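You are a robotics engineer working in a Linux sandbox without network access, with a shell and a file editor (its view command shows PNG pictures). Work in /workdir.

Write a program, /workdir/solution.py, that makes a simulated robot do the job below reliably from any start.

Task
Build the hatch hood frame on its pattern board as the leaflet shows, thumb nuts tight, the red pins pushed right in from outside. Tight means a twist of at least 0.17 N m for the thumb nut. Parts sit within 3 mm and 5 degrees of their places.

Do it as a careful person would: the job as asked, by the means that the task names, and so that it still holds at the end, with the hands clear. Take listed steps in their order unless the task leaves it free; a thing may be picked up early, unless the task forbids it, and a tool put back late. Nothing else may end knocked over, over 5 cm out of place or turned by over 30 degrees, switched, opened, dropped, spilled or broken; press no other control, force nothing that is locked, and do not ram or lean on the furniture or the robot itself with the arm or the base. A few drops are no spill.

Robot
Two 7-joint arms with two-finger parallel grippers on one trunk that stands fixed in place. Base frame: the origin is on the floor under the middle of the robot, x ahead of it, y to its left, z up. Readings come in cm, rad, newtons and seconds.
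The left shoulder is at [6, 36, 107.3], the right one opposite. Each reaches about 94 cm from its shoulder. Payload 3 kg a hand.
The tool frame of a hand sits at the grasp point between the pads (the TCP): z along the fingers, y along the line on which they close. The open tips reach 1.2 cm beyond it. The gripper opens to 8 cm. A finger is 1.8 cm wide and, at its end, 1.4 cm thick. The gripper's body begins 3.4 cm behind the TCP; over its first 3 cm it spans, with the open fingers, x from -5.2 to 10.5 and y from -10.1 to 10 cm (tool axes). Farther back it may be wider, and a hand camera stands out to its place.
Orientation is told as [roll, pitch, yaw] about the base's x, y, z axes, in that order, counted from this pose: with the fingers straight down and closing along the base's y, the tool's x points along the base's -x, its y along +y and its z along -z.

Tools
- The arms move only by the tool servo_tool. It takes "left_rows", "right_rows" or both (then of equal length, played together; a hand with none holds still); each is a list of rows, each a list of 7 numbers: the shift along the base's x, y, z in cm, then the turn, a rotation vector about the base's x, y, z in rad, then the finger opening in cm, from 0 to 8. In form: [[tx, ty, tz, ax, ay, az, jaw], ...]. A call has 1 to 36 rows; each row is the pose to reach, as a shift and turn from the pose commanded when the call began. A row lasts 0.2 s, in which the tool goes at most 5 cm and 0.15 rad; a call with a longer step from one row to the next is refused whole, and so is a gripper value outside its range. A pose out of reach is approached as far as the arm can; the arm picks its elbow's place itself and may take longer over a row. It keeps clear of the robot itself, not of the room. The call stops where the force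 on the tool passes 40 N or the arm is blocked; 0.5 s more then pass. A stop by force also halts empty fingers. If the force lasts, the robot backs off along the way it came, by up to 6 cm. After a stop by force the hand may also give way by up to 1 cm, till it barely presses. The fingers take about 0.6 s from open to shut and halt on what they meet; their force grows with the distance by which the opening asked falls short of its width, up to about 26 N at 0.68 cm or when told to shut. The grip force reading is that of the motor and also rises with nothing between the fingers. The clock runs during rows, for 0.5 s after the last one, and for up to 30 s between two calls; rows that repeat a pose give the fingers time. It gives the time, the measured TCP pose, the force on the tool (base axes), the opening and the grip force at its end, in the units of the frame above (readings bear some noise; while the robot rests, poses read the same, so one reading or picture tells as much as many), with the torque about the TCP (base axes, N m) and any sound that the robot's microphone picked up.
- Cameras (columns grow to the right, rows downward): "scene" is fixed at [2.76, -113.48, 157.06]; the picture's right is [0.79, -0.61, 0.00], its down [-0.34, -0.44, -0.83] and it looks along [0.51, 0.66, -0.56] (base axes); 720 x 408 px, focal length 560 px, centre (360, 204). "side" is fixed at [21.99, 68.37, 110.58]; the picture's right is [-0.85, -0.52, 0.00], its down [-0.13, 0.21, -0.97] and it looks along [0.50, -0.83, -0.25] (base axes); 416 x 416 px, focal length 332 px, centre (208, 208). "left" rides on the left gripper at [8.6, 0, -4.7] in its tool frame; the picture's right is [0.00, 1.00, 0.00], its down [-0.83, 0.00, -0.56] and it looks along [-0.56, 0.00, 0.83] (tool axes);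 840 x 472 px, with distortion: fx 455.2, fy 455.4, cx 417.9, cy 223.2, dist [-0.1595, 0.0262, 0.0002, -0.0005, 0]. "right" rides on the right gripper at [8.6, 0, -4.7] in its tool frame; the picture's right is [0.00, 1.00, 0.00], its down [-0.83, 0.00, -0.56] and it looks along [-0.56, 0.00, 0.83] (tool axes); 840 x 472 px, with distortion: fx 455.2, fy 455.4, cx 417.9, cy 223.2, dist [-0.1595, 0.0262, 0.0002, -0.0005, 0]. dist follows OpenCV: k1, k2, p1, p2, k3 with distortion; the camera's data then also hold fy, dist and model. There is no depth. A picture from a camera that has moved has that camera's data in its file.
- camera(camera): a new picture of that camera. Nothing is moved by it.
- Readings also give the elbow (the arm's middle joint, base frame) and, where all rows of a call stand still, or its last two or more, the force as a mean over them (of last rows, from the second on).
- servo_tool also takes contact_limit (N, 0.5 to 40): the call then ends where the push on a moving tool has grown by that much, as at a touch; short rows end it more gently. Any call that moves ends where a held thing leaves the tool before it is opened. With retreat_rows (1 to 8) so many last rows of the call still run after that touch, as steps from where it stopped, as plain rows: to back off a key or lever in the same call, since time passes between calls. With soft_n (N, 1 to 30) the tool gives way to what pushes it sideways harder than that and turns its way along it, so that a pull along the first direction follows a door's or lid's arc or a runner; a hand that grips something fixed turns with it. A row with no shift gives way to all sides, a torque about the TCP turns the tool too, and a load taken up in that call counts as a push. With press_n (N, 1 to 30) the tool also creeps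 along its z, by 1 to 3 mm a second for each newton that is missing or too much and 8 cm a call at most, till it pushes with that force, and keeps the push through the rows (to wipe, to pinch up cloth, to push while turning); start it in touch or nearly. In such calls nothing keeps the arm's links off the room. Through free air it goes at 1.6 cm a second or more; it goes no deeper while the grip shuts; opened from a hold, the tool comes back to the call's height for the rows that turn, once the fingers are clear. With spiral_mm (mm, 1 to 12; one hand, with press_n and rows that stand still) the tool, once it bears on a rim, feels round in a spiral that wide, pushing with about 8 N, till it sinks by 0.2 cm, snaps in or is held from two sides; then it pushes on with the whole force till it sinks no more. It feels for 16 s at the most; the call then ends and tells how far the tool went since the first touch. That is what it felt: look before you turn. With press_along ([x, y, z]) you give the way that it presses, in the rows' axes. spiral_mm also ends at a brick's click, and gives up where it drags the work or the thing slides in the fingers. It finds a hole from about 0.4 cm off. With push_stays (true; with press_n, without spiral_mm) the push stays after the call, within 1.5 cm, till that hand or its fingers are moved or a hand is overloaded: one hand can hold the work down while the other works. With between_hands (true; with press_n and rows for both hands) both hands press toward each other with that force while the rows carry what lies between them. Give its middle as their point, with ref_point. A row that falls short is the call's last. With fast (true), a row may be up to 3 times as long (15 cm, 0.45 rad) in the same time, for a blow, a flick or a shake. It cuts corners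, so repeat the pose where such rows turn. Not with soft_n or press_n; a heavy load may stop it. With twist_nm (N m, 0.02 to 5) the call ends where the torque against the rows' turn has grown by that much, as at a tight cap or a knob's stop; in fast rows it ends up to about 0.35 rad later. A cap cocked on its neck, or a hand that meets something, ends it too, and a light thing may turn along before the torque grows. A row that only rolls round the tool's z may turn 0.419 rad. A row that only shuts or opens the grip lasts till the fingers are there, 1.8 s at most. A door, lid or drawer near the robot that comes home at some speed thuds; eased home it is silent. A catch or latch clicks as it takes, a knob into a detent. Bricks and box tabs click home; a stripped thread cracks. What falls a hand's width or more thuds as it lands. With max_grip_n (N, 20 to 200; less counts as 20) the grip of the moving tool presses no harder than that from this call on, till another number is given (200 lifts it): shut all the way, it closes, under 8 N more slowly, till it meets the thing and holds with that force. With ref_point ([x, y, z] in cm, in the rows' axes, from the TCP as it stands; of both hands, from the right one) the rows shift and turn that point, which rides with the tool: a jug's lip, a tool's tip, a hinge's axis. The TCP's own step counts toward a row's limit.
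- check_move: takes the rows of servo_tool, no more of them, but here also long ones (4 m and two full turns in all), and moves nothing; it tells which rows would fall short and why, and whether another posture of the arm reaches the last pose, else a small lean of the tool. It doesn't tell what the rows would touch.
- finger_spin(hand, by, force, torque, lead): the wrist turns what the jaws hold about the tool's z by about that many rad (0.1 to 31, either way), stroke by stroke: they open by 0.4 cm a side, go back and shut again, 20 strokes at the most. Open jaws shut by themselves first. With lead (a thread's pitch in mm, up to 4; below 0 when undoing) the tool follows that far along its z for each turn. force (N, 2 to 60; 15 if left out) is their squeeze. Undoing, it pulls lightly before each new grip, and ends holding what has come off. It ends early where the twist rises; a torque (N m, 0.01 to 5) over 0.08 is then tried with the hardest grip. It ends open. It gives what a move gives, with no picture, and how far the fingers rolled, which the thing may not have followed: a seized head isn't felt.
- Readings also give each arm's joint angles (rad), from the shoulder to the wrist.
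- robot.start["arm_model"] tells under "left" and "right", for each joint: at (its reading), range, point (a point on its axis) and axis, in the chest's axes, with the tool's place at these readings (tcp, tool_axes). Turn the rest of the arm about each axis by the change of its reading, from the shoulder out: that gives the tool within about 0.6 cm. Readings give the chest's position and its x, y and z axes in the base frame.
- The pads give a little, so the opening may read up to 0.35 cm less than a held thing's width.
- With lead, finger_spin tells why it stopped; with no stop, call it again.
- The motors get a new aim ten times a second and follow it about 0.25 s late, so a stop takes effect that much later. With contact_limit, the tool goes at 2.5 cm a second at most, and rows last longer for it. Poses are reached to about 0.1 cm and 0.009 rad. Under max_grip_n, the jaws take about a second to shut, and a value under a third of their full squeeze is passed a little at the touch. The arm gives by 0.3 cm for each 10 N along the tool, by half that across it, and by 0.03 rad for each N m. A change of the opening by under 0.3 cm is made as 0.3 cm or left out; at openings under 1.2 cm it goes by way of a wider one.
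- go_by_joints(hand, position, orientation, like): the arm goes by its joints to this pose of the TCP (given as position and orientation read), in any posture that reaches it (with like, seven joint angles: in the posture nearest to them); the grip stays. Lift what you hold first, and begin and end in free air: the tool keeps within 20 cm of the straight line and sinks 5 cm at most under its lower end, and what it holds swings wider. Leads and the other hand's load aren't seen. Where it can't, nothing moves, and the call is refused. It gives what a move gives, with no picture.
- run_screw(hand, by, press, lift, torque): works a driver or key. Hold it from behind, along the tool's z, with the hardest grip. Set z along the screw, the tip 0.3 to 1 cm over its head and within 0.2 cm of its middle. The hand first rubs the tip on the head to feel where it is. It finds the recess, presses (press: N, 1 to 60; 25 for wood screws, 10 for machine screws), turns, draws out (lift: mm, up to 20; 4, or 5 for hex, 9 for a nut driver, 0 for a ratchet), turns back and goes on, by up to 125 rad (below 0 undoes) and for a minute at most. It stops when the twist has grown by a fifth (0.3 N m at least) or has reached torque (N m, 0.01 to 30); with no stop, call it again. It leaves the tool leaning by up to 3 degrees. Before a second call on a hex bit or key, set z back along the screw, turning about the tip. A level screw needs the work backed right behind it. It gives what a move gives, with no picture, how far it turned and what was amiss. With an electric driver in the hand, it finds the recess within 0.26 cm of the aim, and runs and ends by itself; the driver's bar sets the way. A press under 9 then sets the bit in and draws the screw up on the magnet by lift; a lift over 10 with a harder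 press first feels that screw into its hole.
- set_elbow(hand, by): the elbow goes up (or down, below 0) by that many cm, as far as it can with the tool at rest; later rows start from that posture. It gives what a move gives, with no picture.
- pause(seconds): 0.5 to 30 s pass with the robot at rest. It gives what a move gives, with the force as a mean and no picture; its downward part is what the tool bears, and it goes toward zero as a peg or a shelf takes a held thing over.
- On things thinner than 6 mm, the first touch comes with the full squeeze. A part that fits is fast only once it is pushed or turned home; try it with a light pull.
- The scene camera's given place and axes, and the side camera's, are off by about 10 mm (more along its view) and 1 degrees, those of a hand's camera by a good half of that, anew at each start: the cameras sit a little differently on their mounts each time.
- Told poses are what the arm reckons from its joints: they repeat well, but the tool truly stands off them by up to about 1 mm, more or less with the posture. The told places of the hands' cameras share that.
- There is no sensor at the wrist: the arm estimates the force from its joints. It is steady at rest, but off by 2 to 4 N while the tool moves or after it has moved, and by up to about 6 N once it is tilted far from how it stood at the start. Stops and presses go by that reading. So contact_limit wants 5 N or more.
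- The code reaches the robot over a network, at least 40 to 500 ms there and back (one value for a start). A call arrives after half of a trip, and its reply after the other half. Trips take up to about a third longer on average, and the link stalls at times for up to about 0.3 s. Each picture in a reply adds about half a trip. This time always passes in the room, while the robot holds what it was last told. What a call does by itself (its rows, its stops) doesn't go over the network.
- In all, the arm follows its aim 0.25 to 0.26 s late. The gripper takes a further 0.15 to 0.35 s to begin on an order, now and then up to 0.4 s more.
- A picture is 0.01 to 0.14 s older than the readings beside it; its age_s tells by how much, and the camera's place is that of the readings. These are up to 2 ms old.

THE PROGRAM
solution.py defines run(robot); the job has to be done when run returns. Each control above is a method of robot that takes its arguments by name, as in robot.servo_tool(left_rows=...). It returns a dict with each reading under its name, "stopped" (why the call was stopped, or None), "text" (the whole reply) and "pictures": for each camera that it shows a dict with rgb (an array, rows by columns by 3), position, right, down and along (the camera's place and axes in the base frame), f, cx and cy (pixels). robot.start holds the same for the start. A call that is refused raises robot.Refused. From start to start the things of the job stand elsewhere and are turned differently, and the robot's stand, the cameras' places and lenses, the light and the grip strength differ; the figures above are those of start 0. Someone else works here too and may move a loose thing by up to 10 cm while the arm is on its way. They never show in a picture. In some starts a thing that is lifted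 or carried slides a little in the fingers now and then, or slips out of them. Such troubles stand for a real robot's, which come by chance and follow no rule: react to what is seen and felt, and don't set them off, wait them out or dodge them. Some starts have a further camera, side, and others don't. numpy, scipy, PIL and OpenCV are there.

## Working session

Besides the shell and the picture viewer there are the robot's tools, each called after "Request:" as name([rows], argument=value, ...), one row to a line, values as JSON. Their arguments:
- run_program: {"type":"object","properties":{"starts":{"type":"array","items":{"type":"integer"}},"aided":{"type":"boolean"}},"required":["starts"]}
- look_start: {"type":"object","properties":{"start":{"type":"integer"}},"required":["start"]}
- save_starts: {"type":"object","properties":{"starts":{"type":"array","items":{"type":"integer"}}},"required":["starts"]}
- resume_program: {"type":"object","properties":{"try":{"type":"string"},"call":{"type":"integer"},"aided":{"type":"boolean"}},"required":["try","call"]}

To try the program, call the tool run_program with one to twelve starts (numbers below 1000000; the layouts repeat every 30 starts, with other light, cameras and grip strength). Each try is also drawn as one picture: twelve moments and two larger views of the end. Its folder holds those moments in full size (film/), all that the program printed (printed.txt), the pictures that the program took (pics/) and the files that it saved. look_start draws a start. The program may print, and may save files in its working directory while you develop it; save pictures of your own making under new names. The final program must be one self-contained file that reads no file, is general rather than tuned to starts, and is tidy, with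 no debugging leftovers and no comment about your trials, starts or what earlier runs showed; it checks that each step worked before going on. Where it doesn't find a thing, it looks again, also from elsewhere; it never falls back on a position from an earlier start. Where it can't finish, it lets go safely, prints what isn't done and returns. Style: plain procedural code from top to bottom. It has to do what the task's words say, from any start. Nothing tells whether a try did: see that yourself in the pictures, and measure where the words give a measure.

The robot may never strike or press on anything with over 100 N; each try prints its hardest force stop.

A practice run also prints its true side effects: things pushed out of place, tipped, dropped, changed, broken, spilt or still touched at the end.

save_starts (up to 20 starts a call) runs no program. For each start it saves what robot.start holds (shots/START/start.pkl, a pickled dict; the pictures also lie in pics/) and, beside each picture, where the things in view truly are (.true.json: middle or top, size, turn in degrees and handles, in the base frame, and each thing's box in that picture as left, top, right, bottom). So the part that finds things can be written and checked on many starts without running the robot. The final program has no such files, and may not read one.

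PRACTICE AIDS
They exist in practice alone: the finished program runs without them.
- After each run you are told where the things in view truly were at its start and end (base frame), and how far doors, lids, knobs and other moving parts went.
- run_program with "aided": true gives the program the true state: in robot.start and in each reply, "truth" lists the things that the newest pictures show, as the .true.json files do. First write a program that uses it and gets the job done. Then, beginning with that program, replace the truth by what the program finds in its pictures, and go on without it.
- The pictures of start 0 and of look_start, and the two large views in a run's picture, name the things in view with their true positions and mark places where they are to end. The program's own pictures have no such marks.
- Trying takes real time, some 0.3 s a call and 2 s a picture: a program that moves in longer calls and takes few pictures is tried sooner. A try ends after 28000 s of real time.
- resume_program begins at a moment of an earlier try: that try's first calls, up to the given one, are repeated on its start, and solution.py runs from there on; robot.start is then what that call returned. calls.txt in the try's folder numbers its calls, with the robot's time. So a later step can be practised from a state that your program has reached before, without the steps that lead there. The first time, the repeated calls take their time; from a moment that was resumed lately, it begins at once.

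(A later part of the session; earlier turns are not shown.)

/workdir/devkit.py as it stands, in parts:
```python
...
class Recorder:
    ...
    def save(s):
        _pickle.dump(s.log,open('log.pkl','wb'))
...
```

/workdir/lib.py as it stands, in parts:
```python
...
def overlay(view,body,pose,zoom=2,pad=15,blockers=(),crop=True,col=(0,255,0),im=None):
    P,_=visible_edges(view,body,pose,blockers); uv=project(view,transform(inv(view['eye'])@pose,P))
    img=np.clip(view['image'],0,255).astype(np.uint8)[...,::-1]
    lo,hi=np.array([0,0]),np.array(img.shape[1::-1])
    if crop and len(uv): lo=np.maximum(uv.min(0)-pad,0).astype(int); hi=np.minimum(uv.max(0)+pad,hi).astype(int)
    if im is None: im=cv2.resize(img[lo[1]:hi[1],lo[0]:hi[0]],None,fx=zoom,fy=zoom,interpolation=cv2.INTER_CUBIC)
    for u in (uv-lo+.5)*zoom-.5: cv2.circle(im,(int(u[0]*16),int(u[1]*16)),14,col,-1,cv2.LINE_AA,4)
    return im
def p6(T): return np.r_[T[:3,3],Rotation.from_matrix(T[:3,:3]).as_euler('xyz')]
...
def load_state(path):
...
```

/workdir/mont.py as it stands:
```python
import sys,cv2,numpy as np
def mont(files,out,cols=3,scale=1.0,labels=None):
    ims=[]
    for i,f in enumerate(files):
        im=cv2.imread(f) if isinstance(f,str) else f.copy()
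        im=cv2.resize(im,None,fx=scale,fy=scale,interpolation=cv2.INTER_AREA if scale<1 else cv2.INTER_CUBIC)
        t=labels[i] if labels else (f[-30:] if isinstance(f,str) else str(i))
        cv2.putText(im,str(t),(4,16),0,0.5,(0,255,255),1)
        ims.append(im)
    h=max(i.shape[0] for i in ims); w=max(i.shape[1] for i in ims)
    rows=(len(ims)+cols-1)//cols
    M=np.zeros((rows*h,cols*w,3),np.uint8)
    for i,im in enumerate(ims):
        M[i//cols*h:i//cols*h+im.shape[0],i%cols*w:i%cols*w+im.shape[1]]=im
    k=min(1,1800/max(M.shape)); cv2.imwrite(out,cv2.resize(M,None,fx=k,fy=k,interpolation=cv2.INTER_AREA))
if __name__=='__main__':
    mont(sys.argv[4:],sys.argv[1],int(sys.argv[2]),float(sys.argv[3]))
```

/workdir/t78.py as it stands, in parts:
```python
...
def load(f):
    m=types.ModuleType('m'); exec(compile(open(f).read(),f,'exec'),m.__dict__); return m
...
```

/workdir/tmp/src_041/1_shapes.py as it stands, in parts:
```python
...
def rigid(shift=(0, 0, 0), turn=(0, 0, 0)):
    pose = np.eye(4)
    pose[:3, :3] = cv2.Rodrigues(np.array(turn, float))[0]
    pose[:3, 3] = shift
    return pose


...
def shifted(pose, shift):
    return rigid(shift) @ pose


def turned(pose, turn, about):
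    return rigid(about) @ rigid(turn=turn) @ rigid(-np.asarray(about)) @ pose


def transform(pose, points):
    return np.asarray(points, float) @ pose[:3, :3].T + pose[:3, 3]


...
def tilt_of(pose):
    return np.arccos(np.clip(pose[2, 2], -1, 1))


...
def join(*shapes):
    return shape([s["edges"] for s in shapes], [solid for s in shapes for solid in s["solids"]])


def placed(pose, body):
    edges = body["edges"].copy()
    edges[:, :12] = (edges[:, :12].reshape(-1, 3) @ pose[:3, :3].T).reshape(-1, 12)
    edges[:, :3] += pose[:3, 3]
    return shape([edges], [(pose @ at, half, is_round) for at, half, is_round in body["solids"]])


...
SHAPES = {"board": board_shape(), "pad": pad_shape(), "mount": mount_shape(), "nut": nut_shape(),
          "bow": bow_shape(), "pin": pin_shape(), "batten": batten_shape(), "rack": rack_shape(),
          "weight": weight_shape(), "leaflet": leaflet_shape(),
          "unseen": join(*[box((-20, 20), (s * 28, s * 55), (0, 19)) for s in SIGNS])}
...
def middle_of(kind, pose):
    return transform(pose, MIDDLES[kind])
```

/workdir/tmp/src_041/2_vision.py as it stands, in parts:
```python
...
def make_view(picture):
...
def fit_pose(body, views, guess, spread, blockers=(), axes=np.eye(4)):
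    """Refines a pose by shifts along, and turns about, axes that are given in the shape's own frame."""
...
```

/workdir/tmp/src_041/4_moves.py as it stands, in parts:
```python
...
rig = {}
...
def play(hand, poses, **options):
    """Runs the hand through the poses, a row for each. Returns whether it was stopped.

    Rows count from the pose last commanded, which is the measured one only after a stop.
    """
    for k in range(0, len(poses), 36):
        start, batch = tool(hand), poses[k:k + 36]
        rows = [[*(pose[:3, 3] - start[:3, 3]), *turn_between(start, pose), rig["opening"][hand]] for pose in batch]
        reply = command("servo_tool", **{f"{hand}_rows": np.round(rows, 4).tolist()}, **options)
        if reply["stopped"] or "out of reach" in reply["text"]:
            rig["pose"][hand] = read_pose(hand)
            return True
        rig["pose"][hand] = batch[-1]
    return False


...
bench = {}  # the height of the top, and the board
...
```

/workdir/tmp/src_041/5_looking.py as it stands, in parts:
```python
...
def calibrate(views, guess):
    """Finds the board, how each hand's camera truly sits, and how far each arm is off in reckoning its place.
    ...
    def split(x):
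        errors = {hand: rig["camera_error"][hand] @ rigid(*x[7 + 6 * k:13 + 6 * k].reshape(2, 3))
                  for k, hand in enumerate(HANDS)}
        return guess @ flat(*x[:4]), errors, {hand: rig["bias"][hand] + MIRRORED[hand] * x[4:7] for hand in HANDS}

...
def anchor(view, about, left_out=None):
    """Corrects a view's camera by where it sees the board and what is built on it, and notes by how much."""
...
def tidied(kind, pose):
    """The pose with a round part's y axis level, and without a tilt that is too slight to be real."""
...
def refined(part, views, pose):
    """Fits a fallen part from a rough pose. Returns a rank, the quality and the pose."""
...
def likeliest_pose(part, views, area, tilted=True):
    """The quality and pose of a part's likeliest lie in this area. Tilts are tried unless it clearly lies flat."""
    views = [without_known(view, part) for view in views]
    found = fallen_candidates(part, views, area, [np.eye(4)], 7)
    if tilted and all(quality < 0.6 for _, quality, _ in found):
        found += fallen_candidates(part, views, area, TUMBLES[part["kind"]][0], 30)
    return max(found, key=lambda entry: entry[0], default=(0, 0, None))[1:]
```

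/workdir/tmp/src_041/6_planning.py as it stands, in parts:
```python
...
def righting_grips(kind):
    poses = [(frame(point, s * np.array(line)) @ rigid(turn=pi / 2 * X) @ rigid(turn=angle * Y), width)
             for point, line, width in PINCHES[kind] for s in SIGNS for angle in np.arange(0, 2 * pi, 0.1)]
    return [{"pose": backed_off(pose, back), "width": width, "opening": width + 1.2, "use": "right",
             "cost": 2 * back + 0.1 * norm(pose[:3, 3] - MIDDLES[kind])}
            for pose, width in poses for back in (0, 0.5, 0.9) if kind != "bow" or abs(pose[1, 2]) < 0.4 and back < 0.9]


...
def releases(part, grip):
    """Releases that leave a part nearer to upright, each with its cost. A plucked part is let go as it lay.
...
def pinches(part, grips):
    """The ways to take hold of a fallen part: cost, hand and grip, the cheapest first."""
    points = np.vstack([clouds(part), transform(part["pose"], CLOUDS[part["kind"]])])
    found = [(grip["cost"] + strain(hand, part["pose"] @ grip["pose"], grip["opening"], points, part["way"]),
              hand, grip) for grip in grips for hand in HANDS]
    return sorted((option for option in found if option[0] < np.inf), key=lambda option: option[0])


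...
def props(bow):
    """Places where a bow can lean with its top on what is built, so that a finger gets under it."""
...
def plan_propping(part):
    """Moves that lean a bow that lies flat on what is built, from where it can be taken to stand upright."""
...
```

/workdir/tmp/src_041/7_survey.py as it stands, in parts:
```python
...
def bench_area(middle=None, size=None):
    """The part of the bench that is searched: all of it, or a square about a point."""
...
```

View /workdir/tmp/m.png

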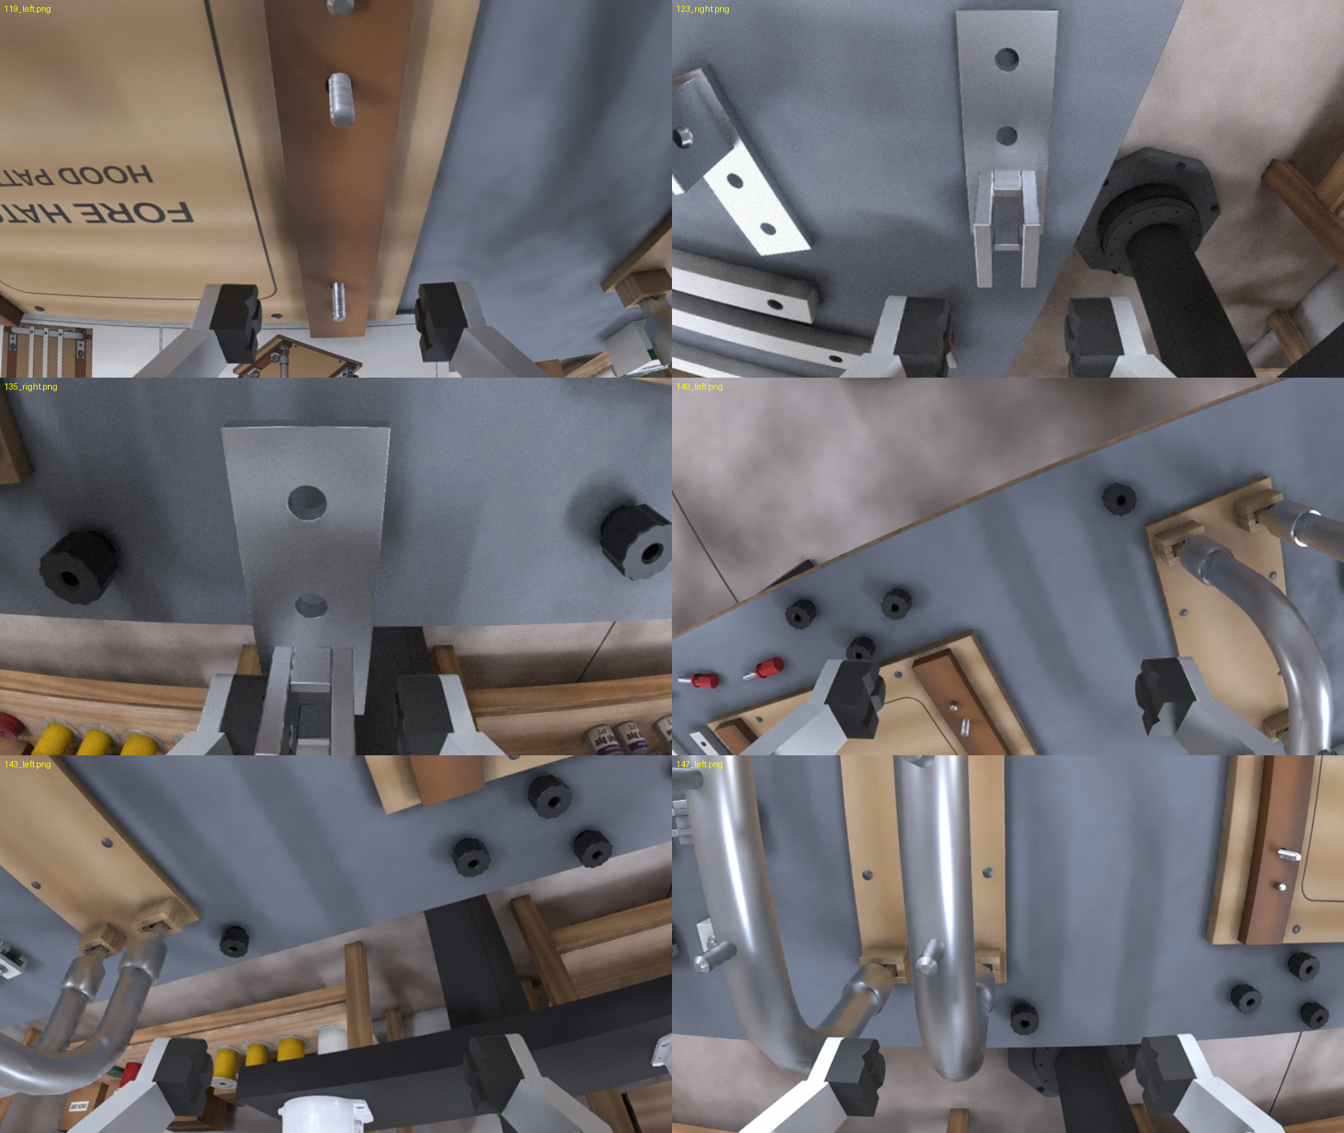

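```bash
cd /workdir && tail -62 runs/041_start67/calls.txt | tr '\n' ';' | sed 's/servo_tool/s/g; s/ s / /g'; echo; python - <<'E'
import glob,json
from PIL import Image,ImageDraw
fs=sorted(glob.glob('runs/041_start67/pics/*.png'),key=lambda f:int(f.split('/')[-1].split('_')[0]))
fs=[f for f in fs if not f.split('/')[-1].startswith('000_')]
sel=fs[-12:]
M=Image.new('RGB',(2520,1888))
for i,f in enumerate(sel):
    im=Image.open(f).convert('RGB'); ImageDraw.Draw(im).text((5,5),f.split('/')[-1],fill=(255,255,0)); M.paste(im,((i%3)*840,(i//3)*472))
    j=json.load(open(f[:-4]+'.json')); print(f,j['position'],j['along'])
print(j)
M.resize((1680,1259)).save('tmp/m.png')
E
```

```text
682 1495.9 s;683 1497.5 s;684 1505.9 s;685 1507.0 set_elbow;686 1509.4 s;687 1511.4 s;688 1513.0 s;689 1516.2 s;690 1518.0 s;691 1518.1 camera;692 1525.2 s;693 1525.3 camera;694 1545.9 s;695 1546.1 camera;696 1552.5 s;697 1552.6 camera;698 1585.0 s;699 1585.1 camera;700 1586.3 s;701 1588.5 s;702 1590.0 s;703 1591.6 s;704 1597.2 s;705 1599.6 s;706 1600.6 s;707 1602.0 s;708 1603.6 s;709 1603.7 camera;710 1611.2 s;711 1616.0 s;712 1616.9 set_elbow;713 1617.0 camera;714 1618.2 s;715 1620.4 s;716 1622.0 s;717 1623.7 s;718 1628.4 s;719 1633.1 s;720 1635.1 s;721 1635.2 camera;722 1636.8 s;723 1636.9 camera;724 1639.0 s;725 1639.0 camera;726 1641.9 s;727 1642.0 camera;728 1644.5 s;729 1646.1 s;730 1646.2 camera;731 1650.7 s;732 1653.8 s;733 1653.9 camera;734 1688.7 s;735 1694.6 s;736 1694.7 camera;737 1701.4 s;738 1701.5 camera;739 1726.7 s;740 1726.9 camera;741 1733.3 s;742 1733.4 camera;743 1768.1 s;
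runs/041_start67/pics/764_left.png [57.26, 1.67, 98.46] [-0.0018, -0.558, -0.8299]
runs/041_start67/pics/768_right.png [53.68, -18.22, 97.58] [0.3153, 0.563, -0.764]
runs/041_start67/pics/777_left.png [61.71, 14.2, 99.12] [0.6299, -0.6278, -0.4573]
runs/041_start67/pics/779_left.png [61.71, 14.2, 99.12] [0.6299, -0.6278, -0.4573]
runs/041_start67/pics/781_left.png [61.63, 14.22, 99.1] [0.6297, -0.6276, -0.4578]
runs/041_start67/pics/783_left.png [61.62, 14.22, 99.1] [0.6297, -0.6276, -0.4578]
runs/041_start67/pics/786_left.png [61.65, 14.22, 99.08] [0.6296, -0.6276, -0.4578]
runs/041_start67/pics/789_left.png [59.11, -10.8, 111.14] [0.7465, -0.0033, -0.6653]
runs/041_start67/pics/792_left.png [49.52, 2.28, 103.23] [0.5654, 0.0041, -0.8249]
runs/041_start67/pics/794_left.png [84.36, 2.34, 103.24] [-0.5665, 0.0024, -0.8241]
runs/041_start67/pics/797_left.png [77.06, -3.44, 107.33] [-0.3156, 0.1254, -0.9406]
runs/041_start67/pics/799_left.png [53.9, 13.63, 103.57] [0.3951, -0.3941, -0.8298]
{'position': [53.9, 13.63, 103.57], 'right': [0.7075, 0.7067, 0.0011], 'down': [0.586, -0.5875, 0.5581], 'along': [0.3951, -0.3941, -0.8298], 'f': 455.2, 'cx': 417.9, 'cy': 223.2, 'fy': 455.4, 'dist': [-0.1595, 0.0262, 0.0002, -0.0005, 0], 'model': 'radial', 'age_s': 0.038}
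```

View /workdir/tmp/m.png

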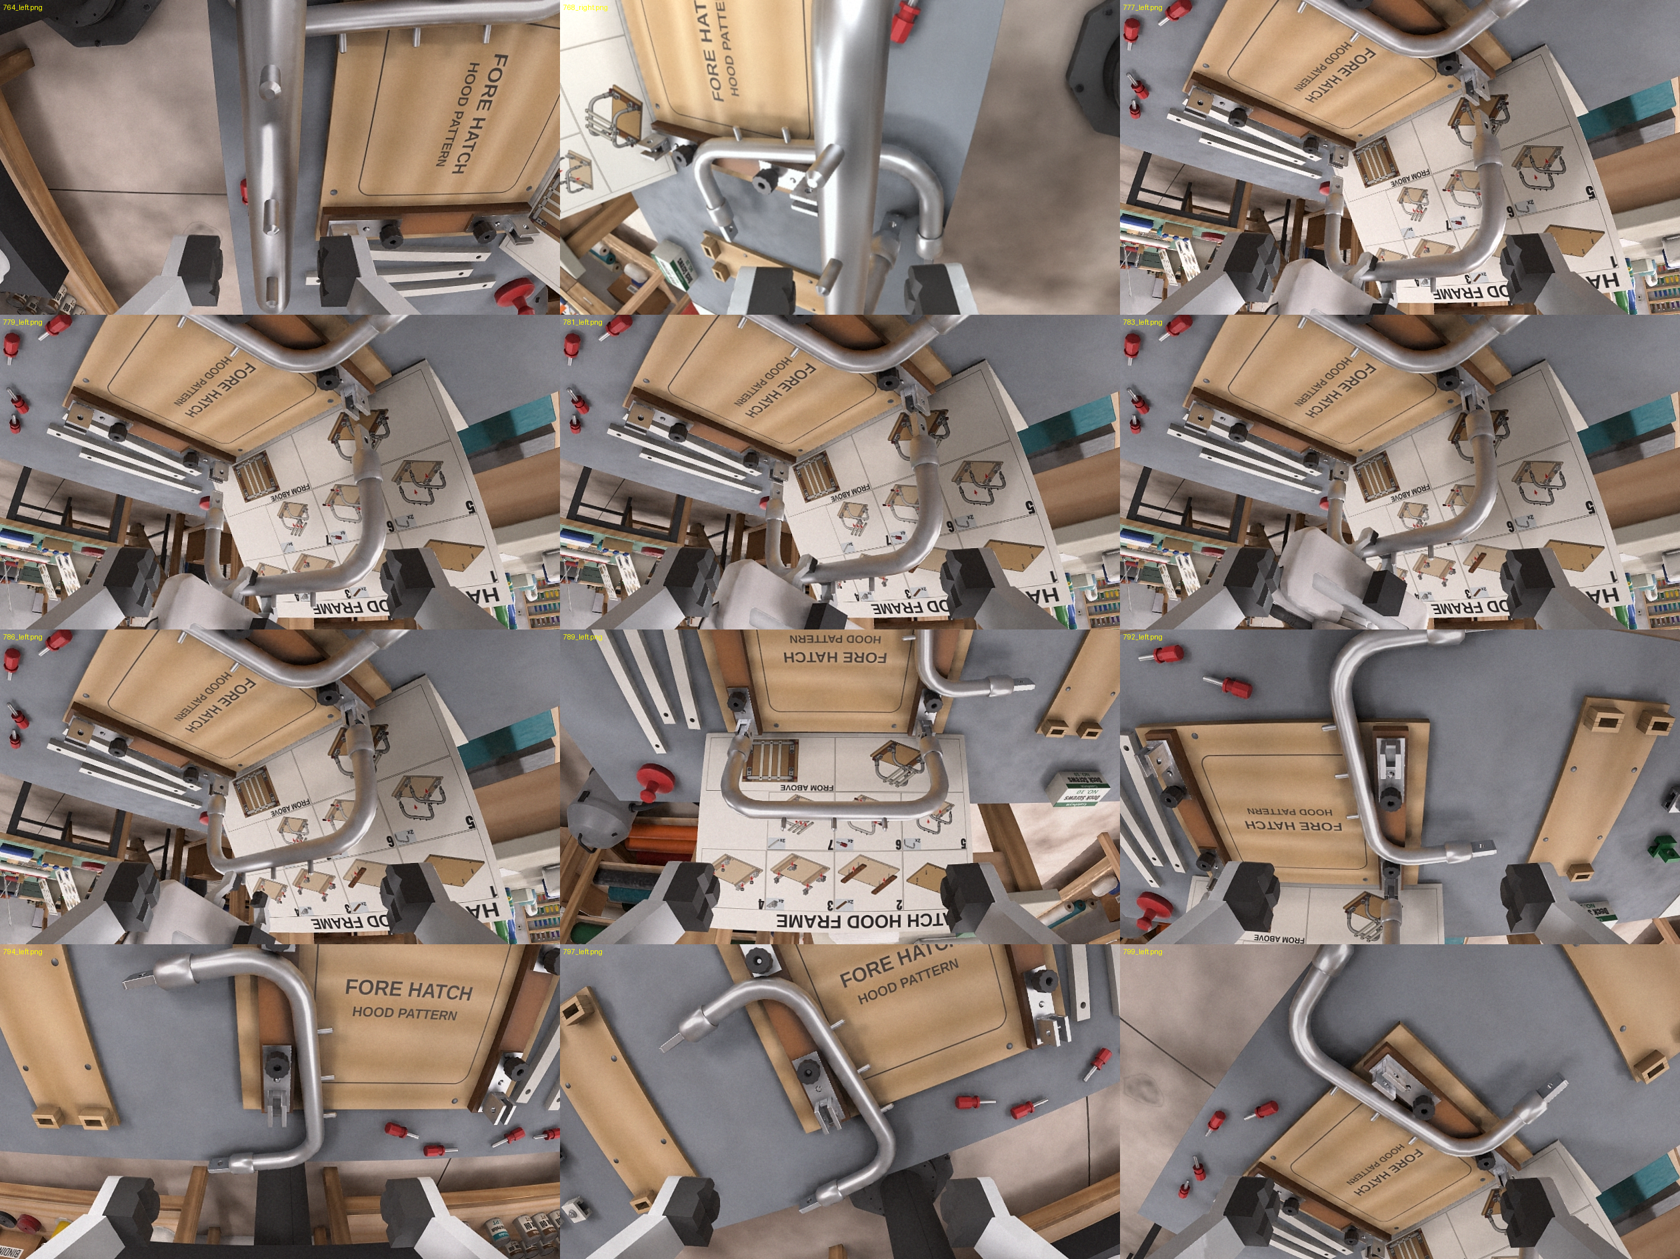

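```bash
cd /workdir && export OMP_NUM_THREADS=1 OPENBLAS_NUM_THREADS=1 && ls runs/038_start7/s*.pkl | tr '\n' ' '; grep -n "^def make_view" -A14 src/*.py; grep -n "^def view_from" -A16 src/*.py; cat > t93.py <<'E'
from lib import *
import lib,json,time
from PIL import Image
load_state('038_start7/s11')
print([(t['kind'],t['built'],p6(t['pose'])) for t in things if t['kind'] in('bow','nut','board')])
lib.note=lambda *a: None
V=[]
for n in ('792','794','797','799'):
    f=f'runs/041_start67/pics/{n}_left'; j=json.load(open(f+'.json')); j['rgb']=np.array(Image.open(f+'.png').convert('RGB'))
    v=make_view(j); v.update(hand='left',arms=[]); V.append(v)
rig['bias']['left']=np.zeros(3)
V=[anchor(anchor(v,np.array([68,0,76.])),np.array([68,0,76.])) for v in V]
part=[t for t in things if t['kind']=='bow' and not t['built']][0]
t=time.time(); q,p=likeliest_pose(part,V,bench_area(np.array([66.6,4.6]),16)); print(q,p6(p),middle_of('bow',p),time.time()-t)
part['pose']=tidied('bow',p)
pickle.dump(({k:v for k,v in rig.items() if k!='view'},things,bench,0),open('runs/041_start67/bow.pkl','wb'))
E
python t93.py
```

```text
runs/038_start7/s0.pkl runs/038_start7/s1.pkl runs/038_start7/s10.pkl runs/038_start7/s11.pkl runs/038_start7/s12.pkl runs/038_start7/s13.pkl runs/038_start7/s14.pkl runs/038_start7/s15.pkl runs/038_start7/s16.pkl runs/038_start7/s17.pkl runs/038_start7/s18.pkl runs/038_start7/s19.pkl runs/038_start7/s2.pkl runs/038_start7/s3.pkl runs/038_start7/s4.pkl runs/038_start7/s5.pkl runs/038_start7/s6.pkl runs/038_start7/s7.pkl runs/038_start7/s8.pkl runs/038_start7/s9.pkl src/2_vision.py:7:def make_view(picture):
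src/2_vision.py-8-    axes = Rotation.from_matrix(np.column_stack([picture[k] for k in ("right", "down", "along")]))
src/2_vision.py-9-    told = rigid(picture["position"], axes.as_rotvec())
src/2_vision.py-10-    return {"image": picture["rgb"], "told": told, "eye": told, "arms": [], "open": None,
src/2_vision.py-11-            "focal": np.array([picture["f"], picture.get("fy", picture["f"])]),
src/2_vision.py-12-            "centre": np.array([picture["cx"], picture["cy"]]),
src/2_vision.py-13-            "dist": np.array(picture.get("dist", np.zeros(5)), float)}
src/2_vision.py-14-
src/2_vision.py-15-
src/2_vision.py-16-def smoothed(view):
src/2_vision.py-17-    return cv2.GaussianBlur(view["image"].astype(np.float32), (0, 0), 0.7)
src/2_vision.py-18-
src/2_vision.py-19-
src/2_vision.py-20-def project(view, points):
src/2_vision.py-21-    """Pixels of points that are given in the camera's frame."""
src/5_looking.py:5:def view_from(hand, picture):
src/5_looking.py-6-    view = make_view(picture)
src/5_looking.py-7-    view["hand"], view["eye"] = hand, view["told"] @ rig["camera_error"][hand]
src/5_looking.py-8-    own, other = (robot_solids(h, tool(h), float(reading(h, "finger_gap"))) for h in (hand, OTHER[hand]))
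src/5_looking.py-9-    view["arms"] = own[:7] + other
src/5_looking.py-10-    rig["view"][hand] = view
src/5_looking.py-11-    return view
src/5_looking.py-12-
src/5_looking.py-13-
src/5_looking.py-14-def look(hand):
src/5_looking.py-15-    """A new view. The camera's told place is finer than the pose readings, so it also gives the hand's pose."""
src/5_looking.py-16-    view = view_from(hand, command("camera", camera=hand)["pictures"][hand])
src/5_looking.py-17-    offsets = rig["camera_offsets"][hand]
src/5_looking.py-18-    offset = inv(read_pose(hand) @ CAMERA) @ view["told"]
src/5_looking.py-19-    offsets.append(np.r_[offset[:3, 3], turn_between(np.eye(4), offset)])
src/5_looking.py-20-    mean = np.mean(offsets[:12], axis=0)
src/5_looking.py-21-    view["tool"] = view["told"] @ inv(CAMERA @ rigid(mean[:3], mean[3:]))
[('board', True, array([ 75.882, -10.965,  75.225,   0.   ,   0.   ,   0.   ])), ('bow', True, array([ 86.937, -11.018,  76.972,   0.001,  -0.002,   0.003])), ('bow', False, array([74.006, 24.987, 74.825,  0.   ,  0.   ,  1.572])), ('nut', True, array([70.077,  2.033, 76.925,  0.   ,  0.   ,  0.   ])), ('nut', True, array([ 70.088, -23.967,  76.925,   0.   ,   0.   ,   0.   ])), ('nut', True, array([81.677,  2.038, 76.925,  0.   ,  0.   ,  0.   ])), ('nut', True, array([ 81.688, -23.962,  76.925,   0.   ,   0.   ,   0.   ]))]
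0.2158873529166428 [65.358 13.041 75.721  0.18   1.404 -1.236] [67.036  2.079 77.562] 200.60315036773682
```

```bash
cd /workdir && export OMP_NUM_THREADS=1 OPENBLAS_NUM_THREADS=1 && cat > t94.py <<'E'
from lib import *
import lib,json,time
from PIL import Image
load_state('041_start67/bow')
lib.note=lambda *a: None
V=[]
for n in ('792','794','797','799'):
    f=f'runs/041_start67/pics/{n}_left'; j=json.load(open(f+'.json')); j['rgb']=np.array(Image.open(f+'.png').convert('RGB'))
    v=make_view(j); v.update(hand='left',arms=[]); V.append(v)
board,q=calibrate(V,bench['board']) if 0 else (None,None)
asm=[t for t in things if t['built']]
body=join(*[placed(t['pose'],SHAPES[t['kind']]) for t in asm])
for v in V:
    for s in (0.5,0.15):
        seen,q,_=fit_pose(body,[v],np.eye(4),[s]*3+[s/25]*3,[],rigid((70,0,76)))
        v['eye']=inv(seen)@v['eye']
    print(q)
part=[t for t in things if t['kind']=='bow' and not t['built']][0]
best=(0,0,None)
for yaw in (-0.2,-0.1,0,0.1,0.2):
  for z in (0,-0.8):
    p=shifted(turned(part['pose'],yaw*Z,middle_of('bow',part['pose'])),z*Z)
    r=refined(part,V,p); best=max(best,r,key=lambda e:e[0])
r=refined(part,V,best[2]); print(r[1],p6(r[2]),transform(r[2],(0,0,8.7)),tilt_of(r[2])); part['pose']=r[2]
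ims=[overlay(v,SHAPES['bow'],part['pose'],zoom=1,crop=False) for v in V]
cv2.imwrite('tmp/m.png',np.vstack([np.hstack(ims[:2]),np.hstack(ims[2:])]))
pickle.dump(({k:v for k,v in rig.items() if k!='view'},things,bench,0),open('runs/041_start67/bow2.pkl','wb'))
t=time.time(); P=pinches(part,righting_grips('bow')); print('pinches',len(P),time.time()-t)
for c,h,g in P[:40:3]: print(round(c,2),h,p6(g['pose']),(part['pose']@g['pose'])[:3,2],len(list(releases(part,g))))
t=time.time(); S=list(props(part)); print('props',len(S),time.time()-t)
t=time.time(); M=plan_propping(part); print('propping',len(M),time.time()-t)
E
python t94.py
```

```text
0.5599064959020865
0.6269021281727801
0.5898004268197823
0.5226372405310562
0.5771611092598261 [65.309 13.312 76.586  1.368  1.483 -0.052] [66.61   4.711 76.739] 1.5532242129642704
pinches 0 5.560714960098267
props 11 0.905996561050415
propping 0 6.7451698780059814
```

View /workdir/tmp/m.png

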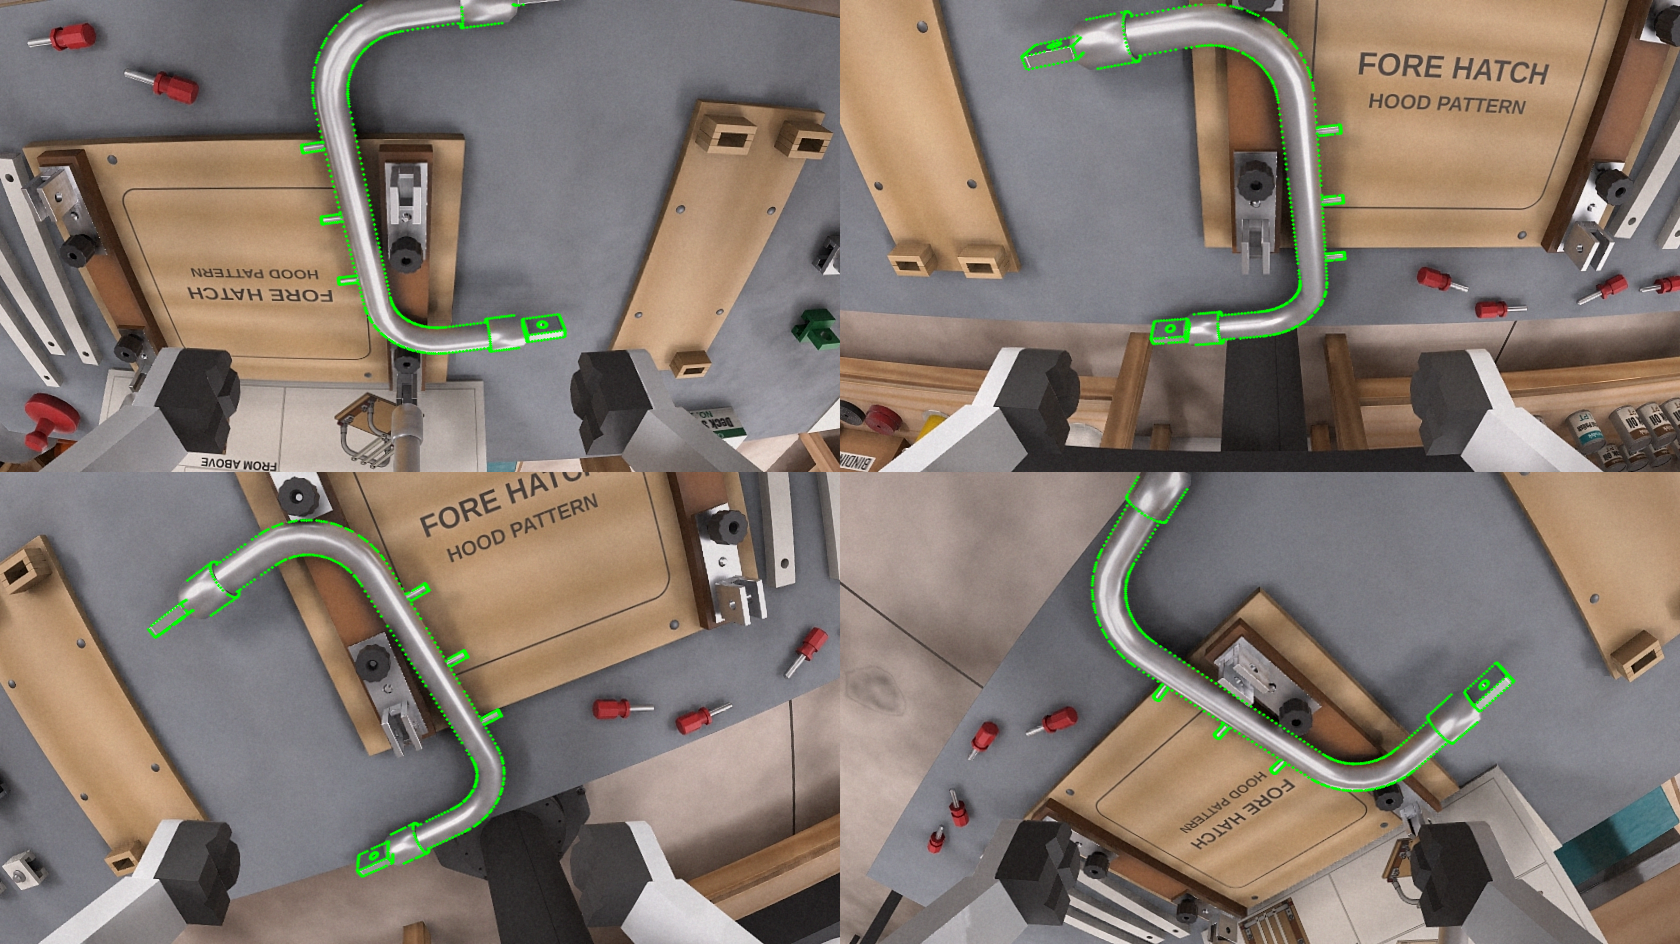

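```bash
cd /workdir && export OMP_NUM_THREADS=1 OPENBLAS_NUM_THREADS=1 && cat devkit.py | head -30; grep -n "^def bow_shape" -A22 src/1_shapes.py; for r in 033 034 035 037; do for d in runs/${r}_start*; do echo -n "$(basename $d):$(grep -cE 'stopped on its way|did not come up|has slipped' $d/printed.txt) "; done; echo; done; for d in runs/041_start*; do echo -n "$(basename $d):$(grep -cE 'stopped on its way|did not come up|has slipped' $d/printed.txt) "; done; echo; for s in 64 68; do echo $s; awk '{t=$2; if (t-p>24) printf "%s@%d(+%d) ", $1,t,t-p; p=t}' runs/041_start$s/calls.txt; echo; done
```

```text
# ======== development harness ========
import pickle as _pickle, time as _time, base64 as _b64, copy as _copy
np.set_printoptions(suppress=True,linewidth=200,precision=3)
def p6(T): return np.r_[T[:3,3],Rotation.from_matrix(T[:3,:3]).as_euler('xyz')]
_DEV={'pics':0,'fits':[],'base':0}
class Recorder:
    def __init__(s,robot): s._r=robot; s.start=robot.start; s.Refused=robot.Refused; s.log=[('start',{},s._slim(robot.start))]
    def _slim(s,r):
        r=dict(r); r['pictures']={k:{**v,'rgb':None} for k,v in r.get('pictures',{}).items()}; return r
    def __getattr__(s,name):
        f=getattr(s._r,name)
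        def g(**kw):
            try: r=f(**kw)
            except s.Refused as e:
                s.log.append((name,kw,str(e))); raise
            if name=='camera': _DEV['pics']+=1
            s.log.append((name,kw,s._slim(r)))
            if r.get('stopped') or 'sound' in r.get('text','').lower() or 'hear' in r.get('text','').lower(): note('!!',name,(r.get('stopped') or '')[:110],[l[:120] for l in r.get('text','').split('\n') if 'sound' in l.lower() or 'hear' in l.lower()])
            return r
        return g
    def save(s):
        _pickle.dump(s.log,open('log.pkl','wb'))
def note(*a):
    with open('notes.txt','a') as f:
        print('%4d %6.0f p%d'%(_DEV['base']+len(rig['robot'].log)-1,rig['readings']['time_s'],_DEV['pics']),*[round(x,3) if isinstance(x,float) else x for x in a],file=f)
def save_state(name):
    keep={k:v for k,v in rig.items() if k not in('robot','view')}
    keep['readings']={k:v for k,v in keep['readings'].items() if k not in('pictures','truth','text')}
    rig['robot'].save(); _pickle.dump((keep,things,bench,_DEV['base']+len(rig['robot'].log)-1),open(name+'.pkl','wb')); note('STATE',name)
231:def bow_shape():
232-    """The origin lies midway between the feet, and y runs from foot to foot."""
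233-    bend, top = 5.0, BOW_HEIGHT
234-    pieces = [rod((0, bend - STUD_Y, top), (0, STUD_Y - bend, top), 1.09, caps=(False, False))]
235-    for s in SIGNS:
236-        y = s * STUD_Y
237-        arc = [(0, y - s * bend * (1 - np.cos(a)), top - bend * (1 - np.sin(a))) for a in np.linspace(0, pi / 2, 11)]
238-        line = [(0, y, 6.4)] + arc
239-        pieces += [rod(a, b, 1.09, caps=(False, False)) for a, b in zip(line, line[1:])]
240-        pieces += [rod((0, y, 3.85), (0, y, 6.35), 1.39), box((-1, 1), (y - 0.4, y + 0.4), (0, 3.2)),
241-                   hole((0, y + 0.4, 1.7), Y, 0.36), hole((0, y - 0.4, 1.7), -Y, 0.36)]
242-    pieces += [rod((0, k * PEG_SPACING, top + 1.1), (0, k * PEG_SPACING, top + 2.55), 0.27) for k in (-1, 0, 1)]
243-    return join(*pieces)
244-
245-
246-def pin_shape():
247-    """The origin lies on the face of the collar, and x points to the tip."""
248-    octagon = [(0.8 * np.cos(a), 0.8 * np.sin(a)) for a in np.arange(0.5, 8) * pi / 4]
249-    along_x = frame((0, 0, 0), X, Z)
250-    pieces = [rod((0, 0, 0), (PIN_LENGTH, 0, 0), 0.3, caps=(False, False)), hole((PIN_LENGTH + 0.05, 0, 0), X, 0.13),
251-              rod((-1.0, 0, 0), (-0.31, 0, 0), 0.545, caps=(False, False))]
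252-    for back, front in ((-0.31, 0.0), (-2.55, -1.0)):
253-        solid = rod_solid((0, 0, back), (0, 0, front), PIN_RADIUS - 0.02)
033_start32:0 
034_start39:2 034_start40:0 034_start41:0 034_start42:0 034_start43:0 034_start44:0 034_start45:0 034_start46:0 034_start47:1 034_start48:1 034_start49:0 034_start50:1 
035_start42:0 
037_start51:0 037_start52:0 037_start53:2 037_start54:0 037_start55:1 037_start56:0 037_start57:1 037_start58:0 037_start59:0 037_start60:1 037_start61:0 037_start62:0 
041_start63:3 041_start64:5 041_start65:1 041_start66:0 041_start67:1 041_start68:5 041_start69:3 041_start70:2 041_start71:0 041_start72:1 041_start73:0 041_start74:0 
64
54@154(+33) 149@412(+34) 
68
55@150(+36) 150@374(+28) 154@412(+30) 168@465(+29) 172@505(+32) 186@559(+30) 190@599(+32) 774@1852(+29) 924@2259(+24) 
```

```bash
cd /workdir && export OMP_NUM_THREADS=1 OPENBLAS_NUM_THREADS=1 && cat > t95.py <<'E'
import glob,json,sys,numpy as np
from PIL import Image,ImageDraw
sel=[]
for run in sys.argv[1:]:
    fs=sorted(glob.glob(f'runs/{run}/pics/*.png'),key=lambda f:int(f.split('/')[-1].split('_')[0]))
    fs=[f for f in fs if not f.split('/')[-1].startswith('000_')]
    C=[l.split() for l in open(f'runs/{run}/calls.txt')]
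    cams=[i for i,c in enumerate(C) if c[3]=='camera']; fs=fs[-len(cams):]
    J=[json.load(open(f[:-4]+'.json')) for f in fs]
    k=27
    while k<len(cams)-3:
        P=np.array([J[k+j]['position'] for j in range(4)])
        if cams[k+3]-cams[k]<=9 and all(np.linalg.norm(P[j]-P[j+1])>5 for j in range(3)) and len({fs[k+j].split('_')[-1] for j in range(4)})==1 and P[:2,2].min()>93:
            print(run,'call',cams[k]+1,'t',C[cams[k]][1],' '.join('%s%.1f'%(C[i][3][:2],float(C[i][1])-float(C[i-1][1])) for i in range(cams[k]-11,cams[k])))
            sel+=[(fs[k-1],run,cams[k]+1),(fs[k+3],run,cams[k]+1)]; k+=4
        else: k+=1
M=Image.new('RGB',(420*4,236*((len(sel)+3)//4)))
for i,(f,run,c) in enumerate(sel):
    im=Image.open(f).convert('RGB').resize((420,236)); ImageDraw.Draw(im).text((5,5),f'{run} {c}',fill=(255,255,0)); M.paste(im,((i%4)*420,(i//4)*236))
M.save('tmp/m.png')
E
python t95.py 041_start64 041_start63
```

```text
041_start64 call 142 t 359.2 se2.3 ca0.1 se1.3 se2.3 se1.6 se1.4 se4.1 se1.7 se1.6 se3.1 se2.8
041_start64 call 825 t 1820.3 se13.8 ca0.1 se1.2 se2.2 se2.1 se1.5 se3.3 se1.6 se1.4 se3.3 se1.6
041_start64 call 921 t 2043.0 ca0.1 se5.7 ca0.1 se1.2 se2.3 se1.8 se1.3 se1.6 se1.4 se2.3 se1.8
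041_start64 call 938 t 2091.6 ca0.1 se13.7 ca0.1 se1.2 se2.2 se1.6 se1.4 se1.6 se1.6 se2.2 se1.8
041_start63 call 163 t 314.7 ca0.0 se3.5 ca0.1 se1.1 se2.2 se1.5 se1.4 se1.5 se1.6 se2.4 se1.8
041_start63 call 751 t 1530.0 ca0.1 se1.0 se2.2 se2.0 se1.4 se5.0 se1.7 se1.6 se3.5 se1.1 se1.6
041_start63 call 790 t 1634.2 se1.1 se2.2 se1.5 se1.3 se2.7 se3.4 se1.0 se1.7 se1.6 se2.4 se1.6
```

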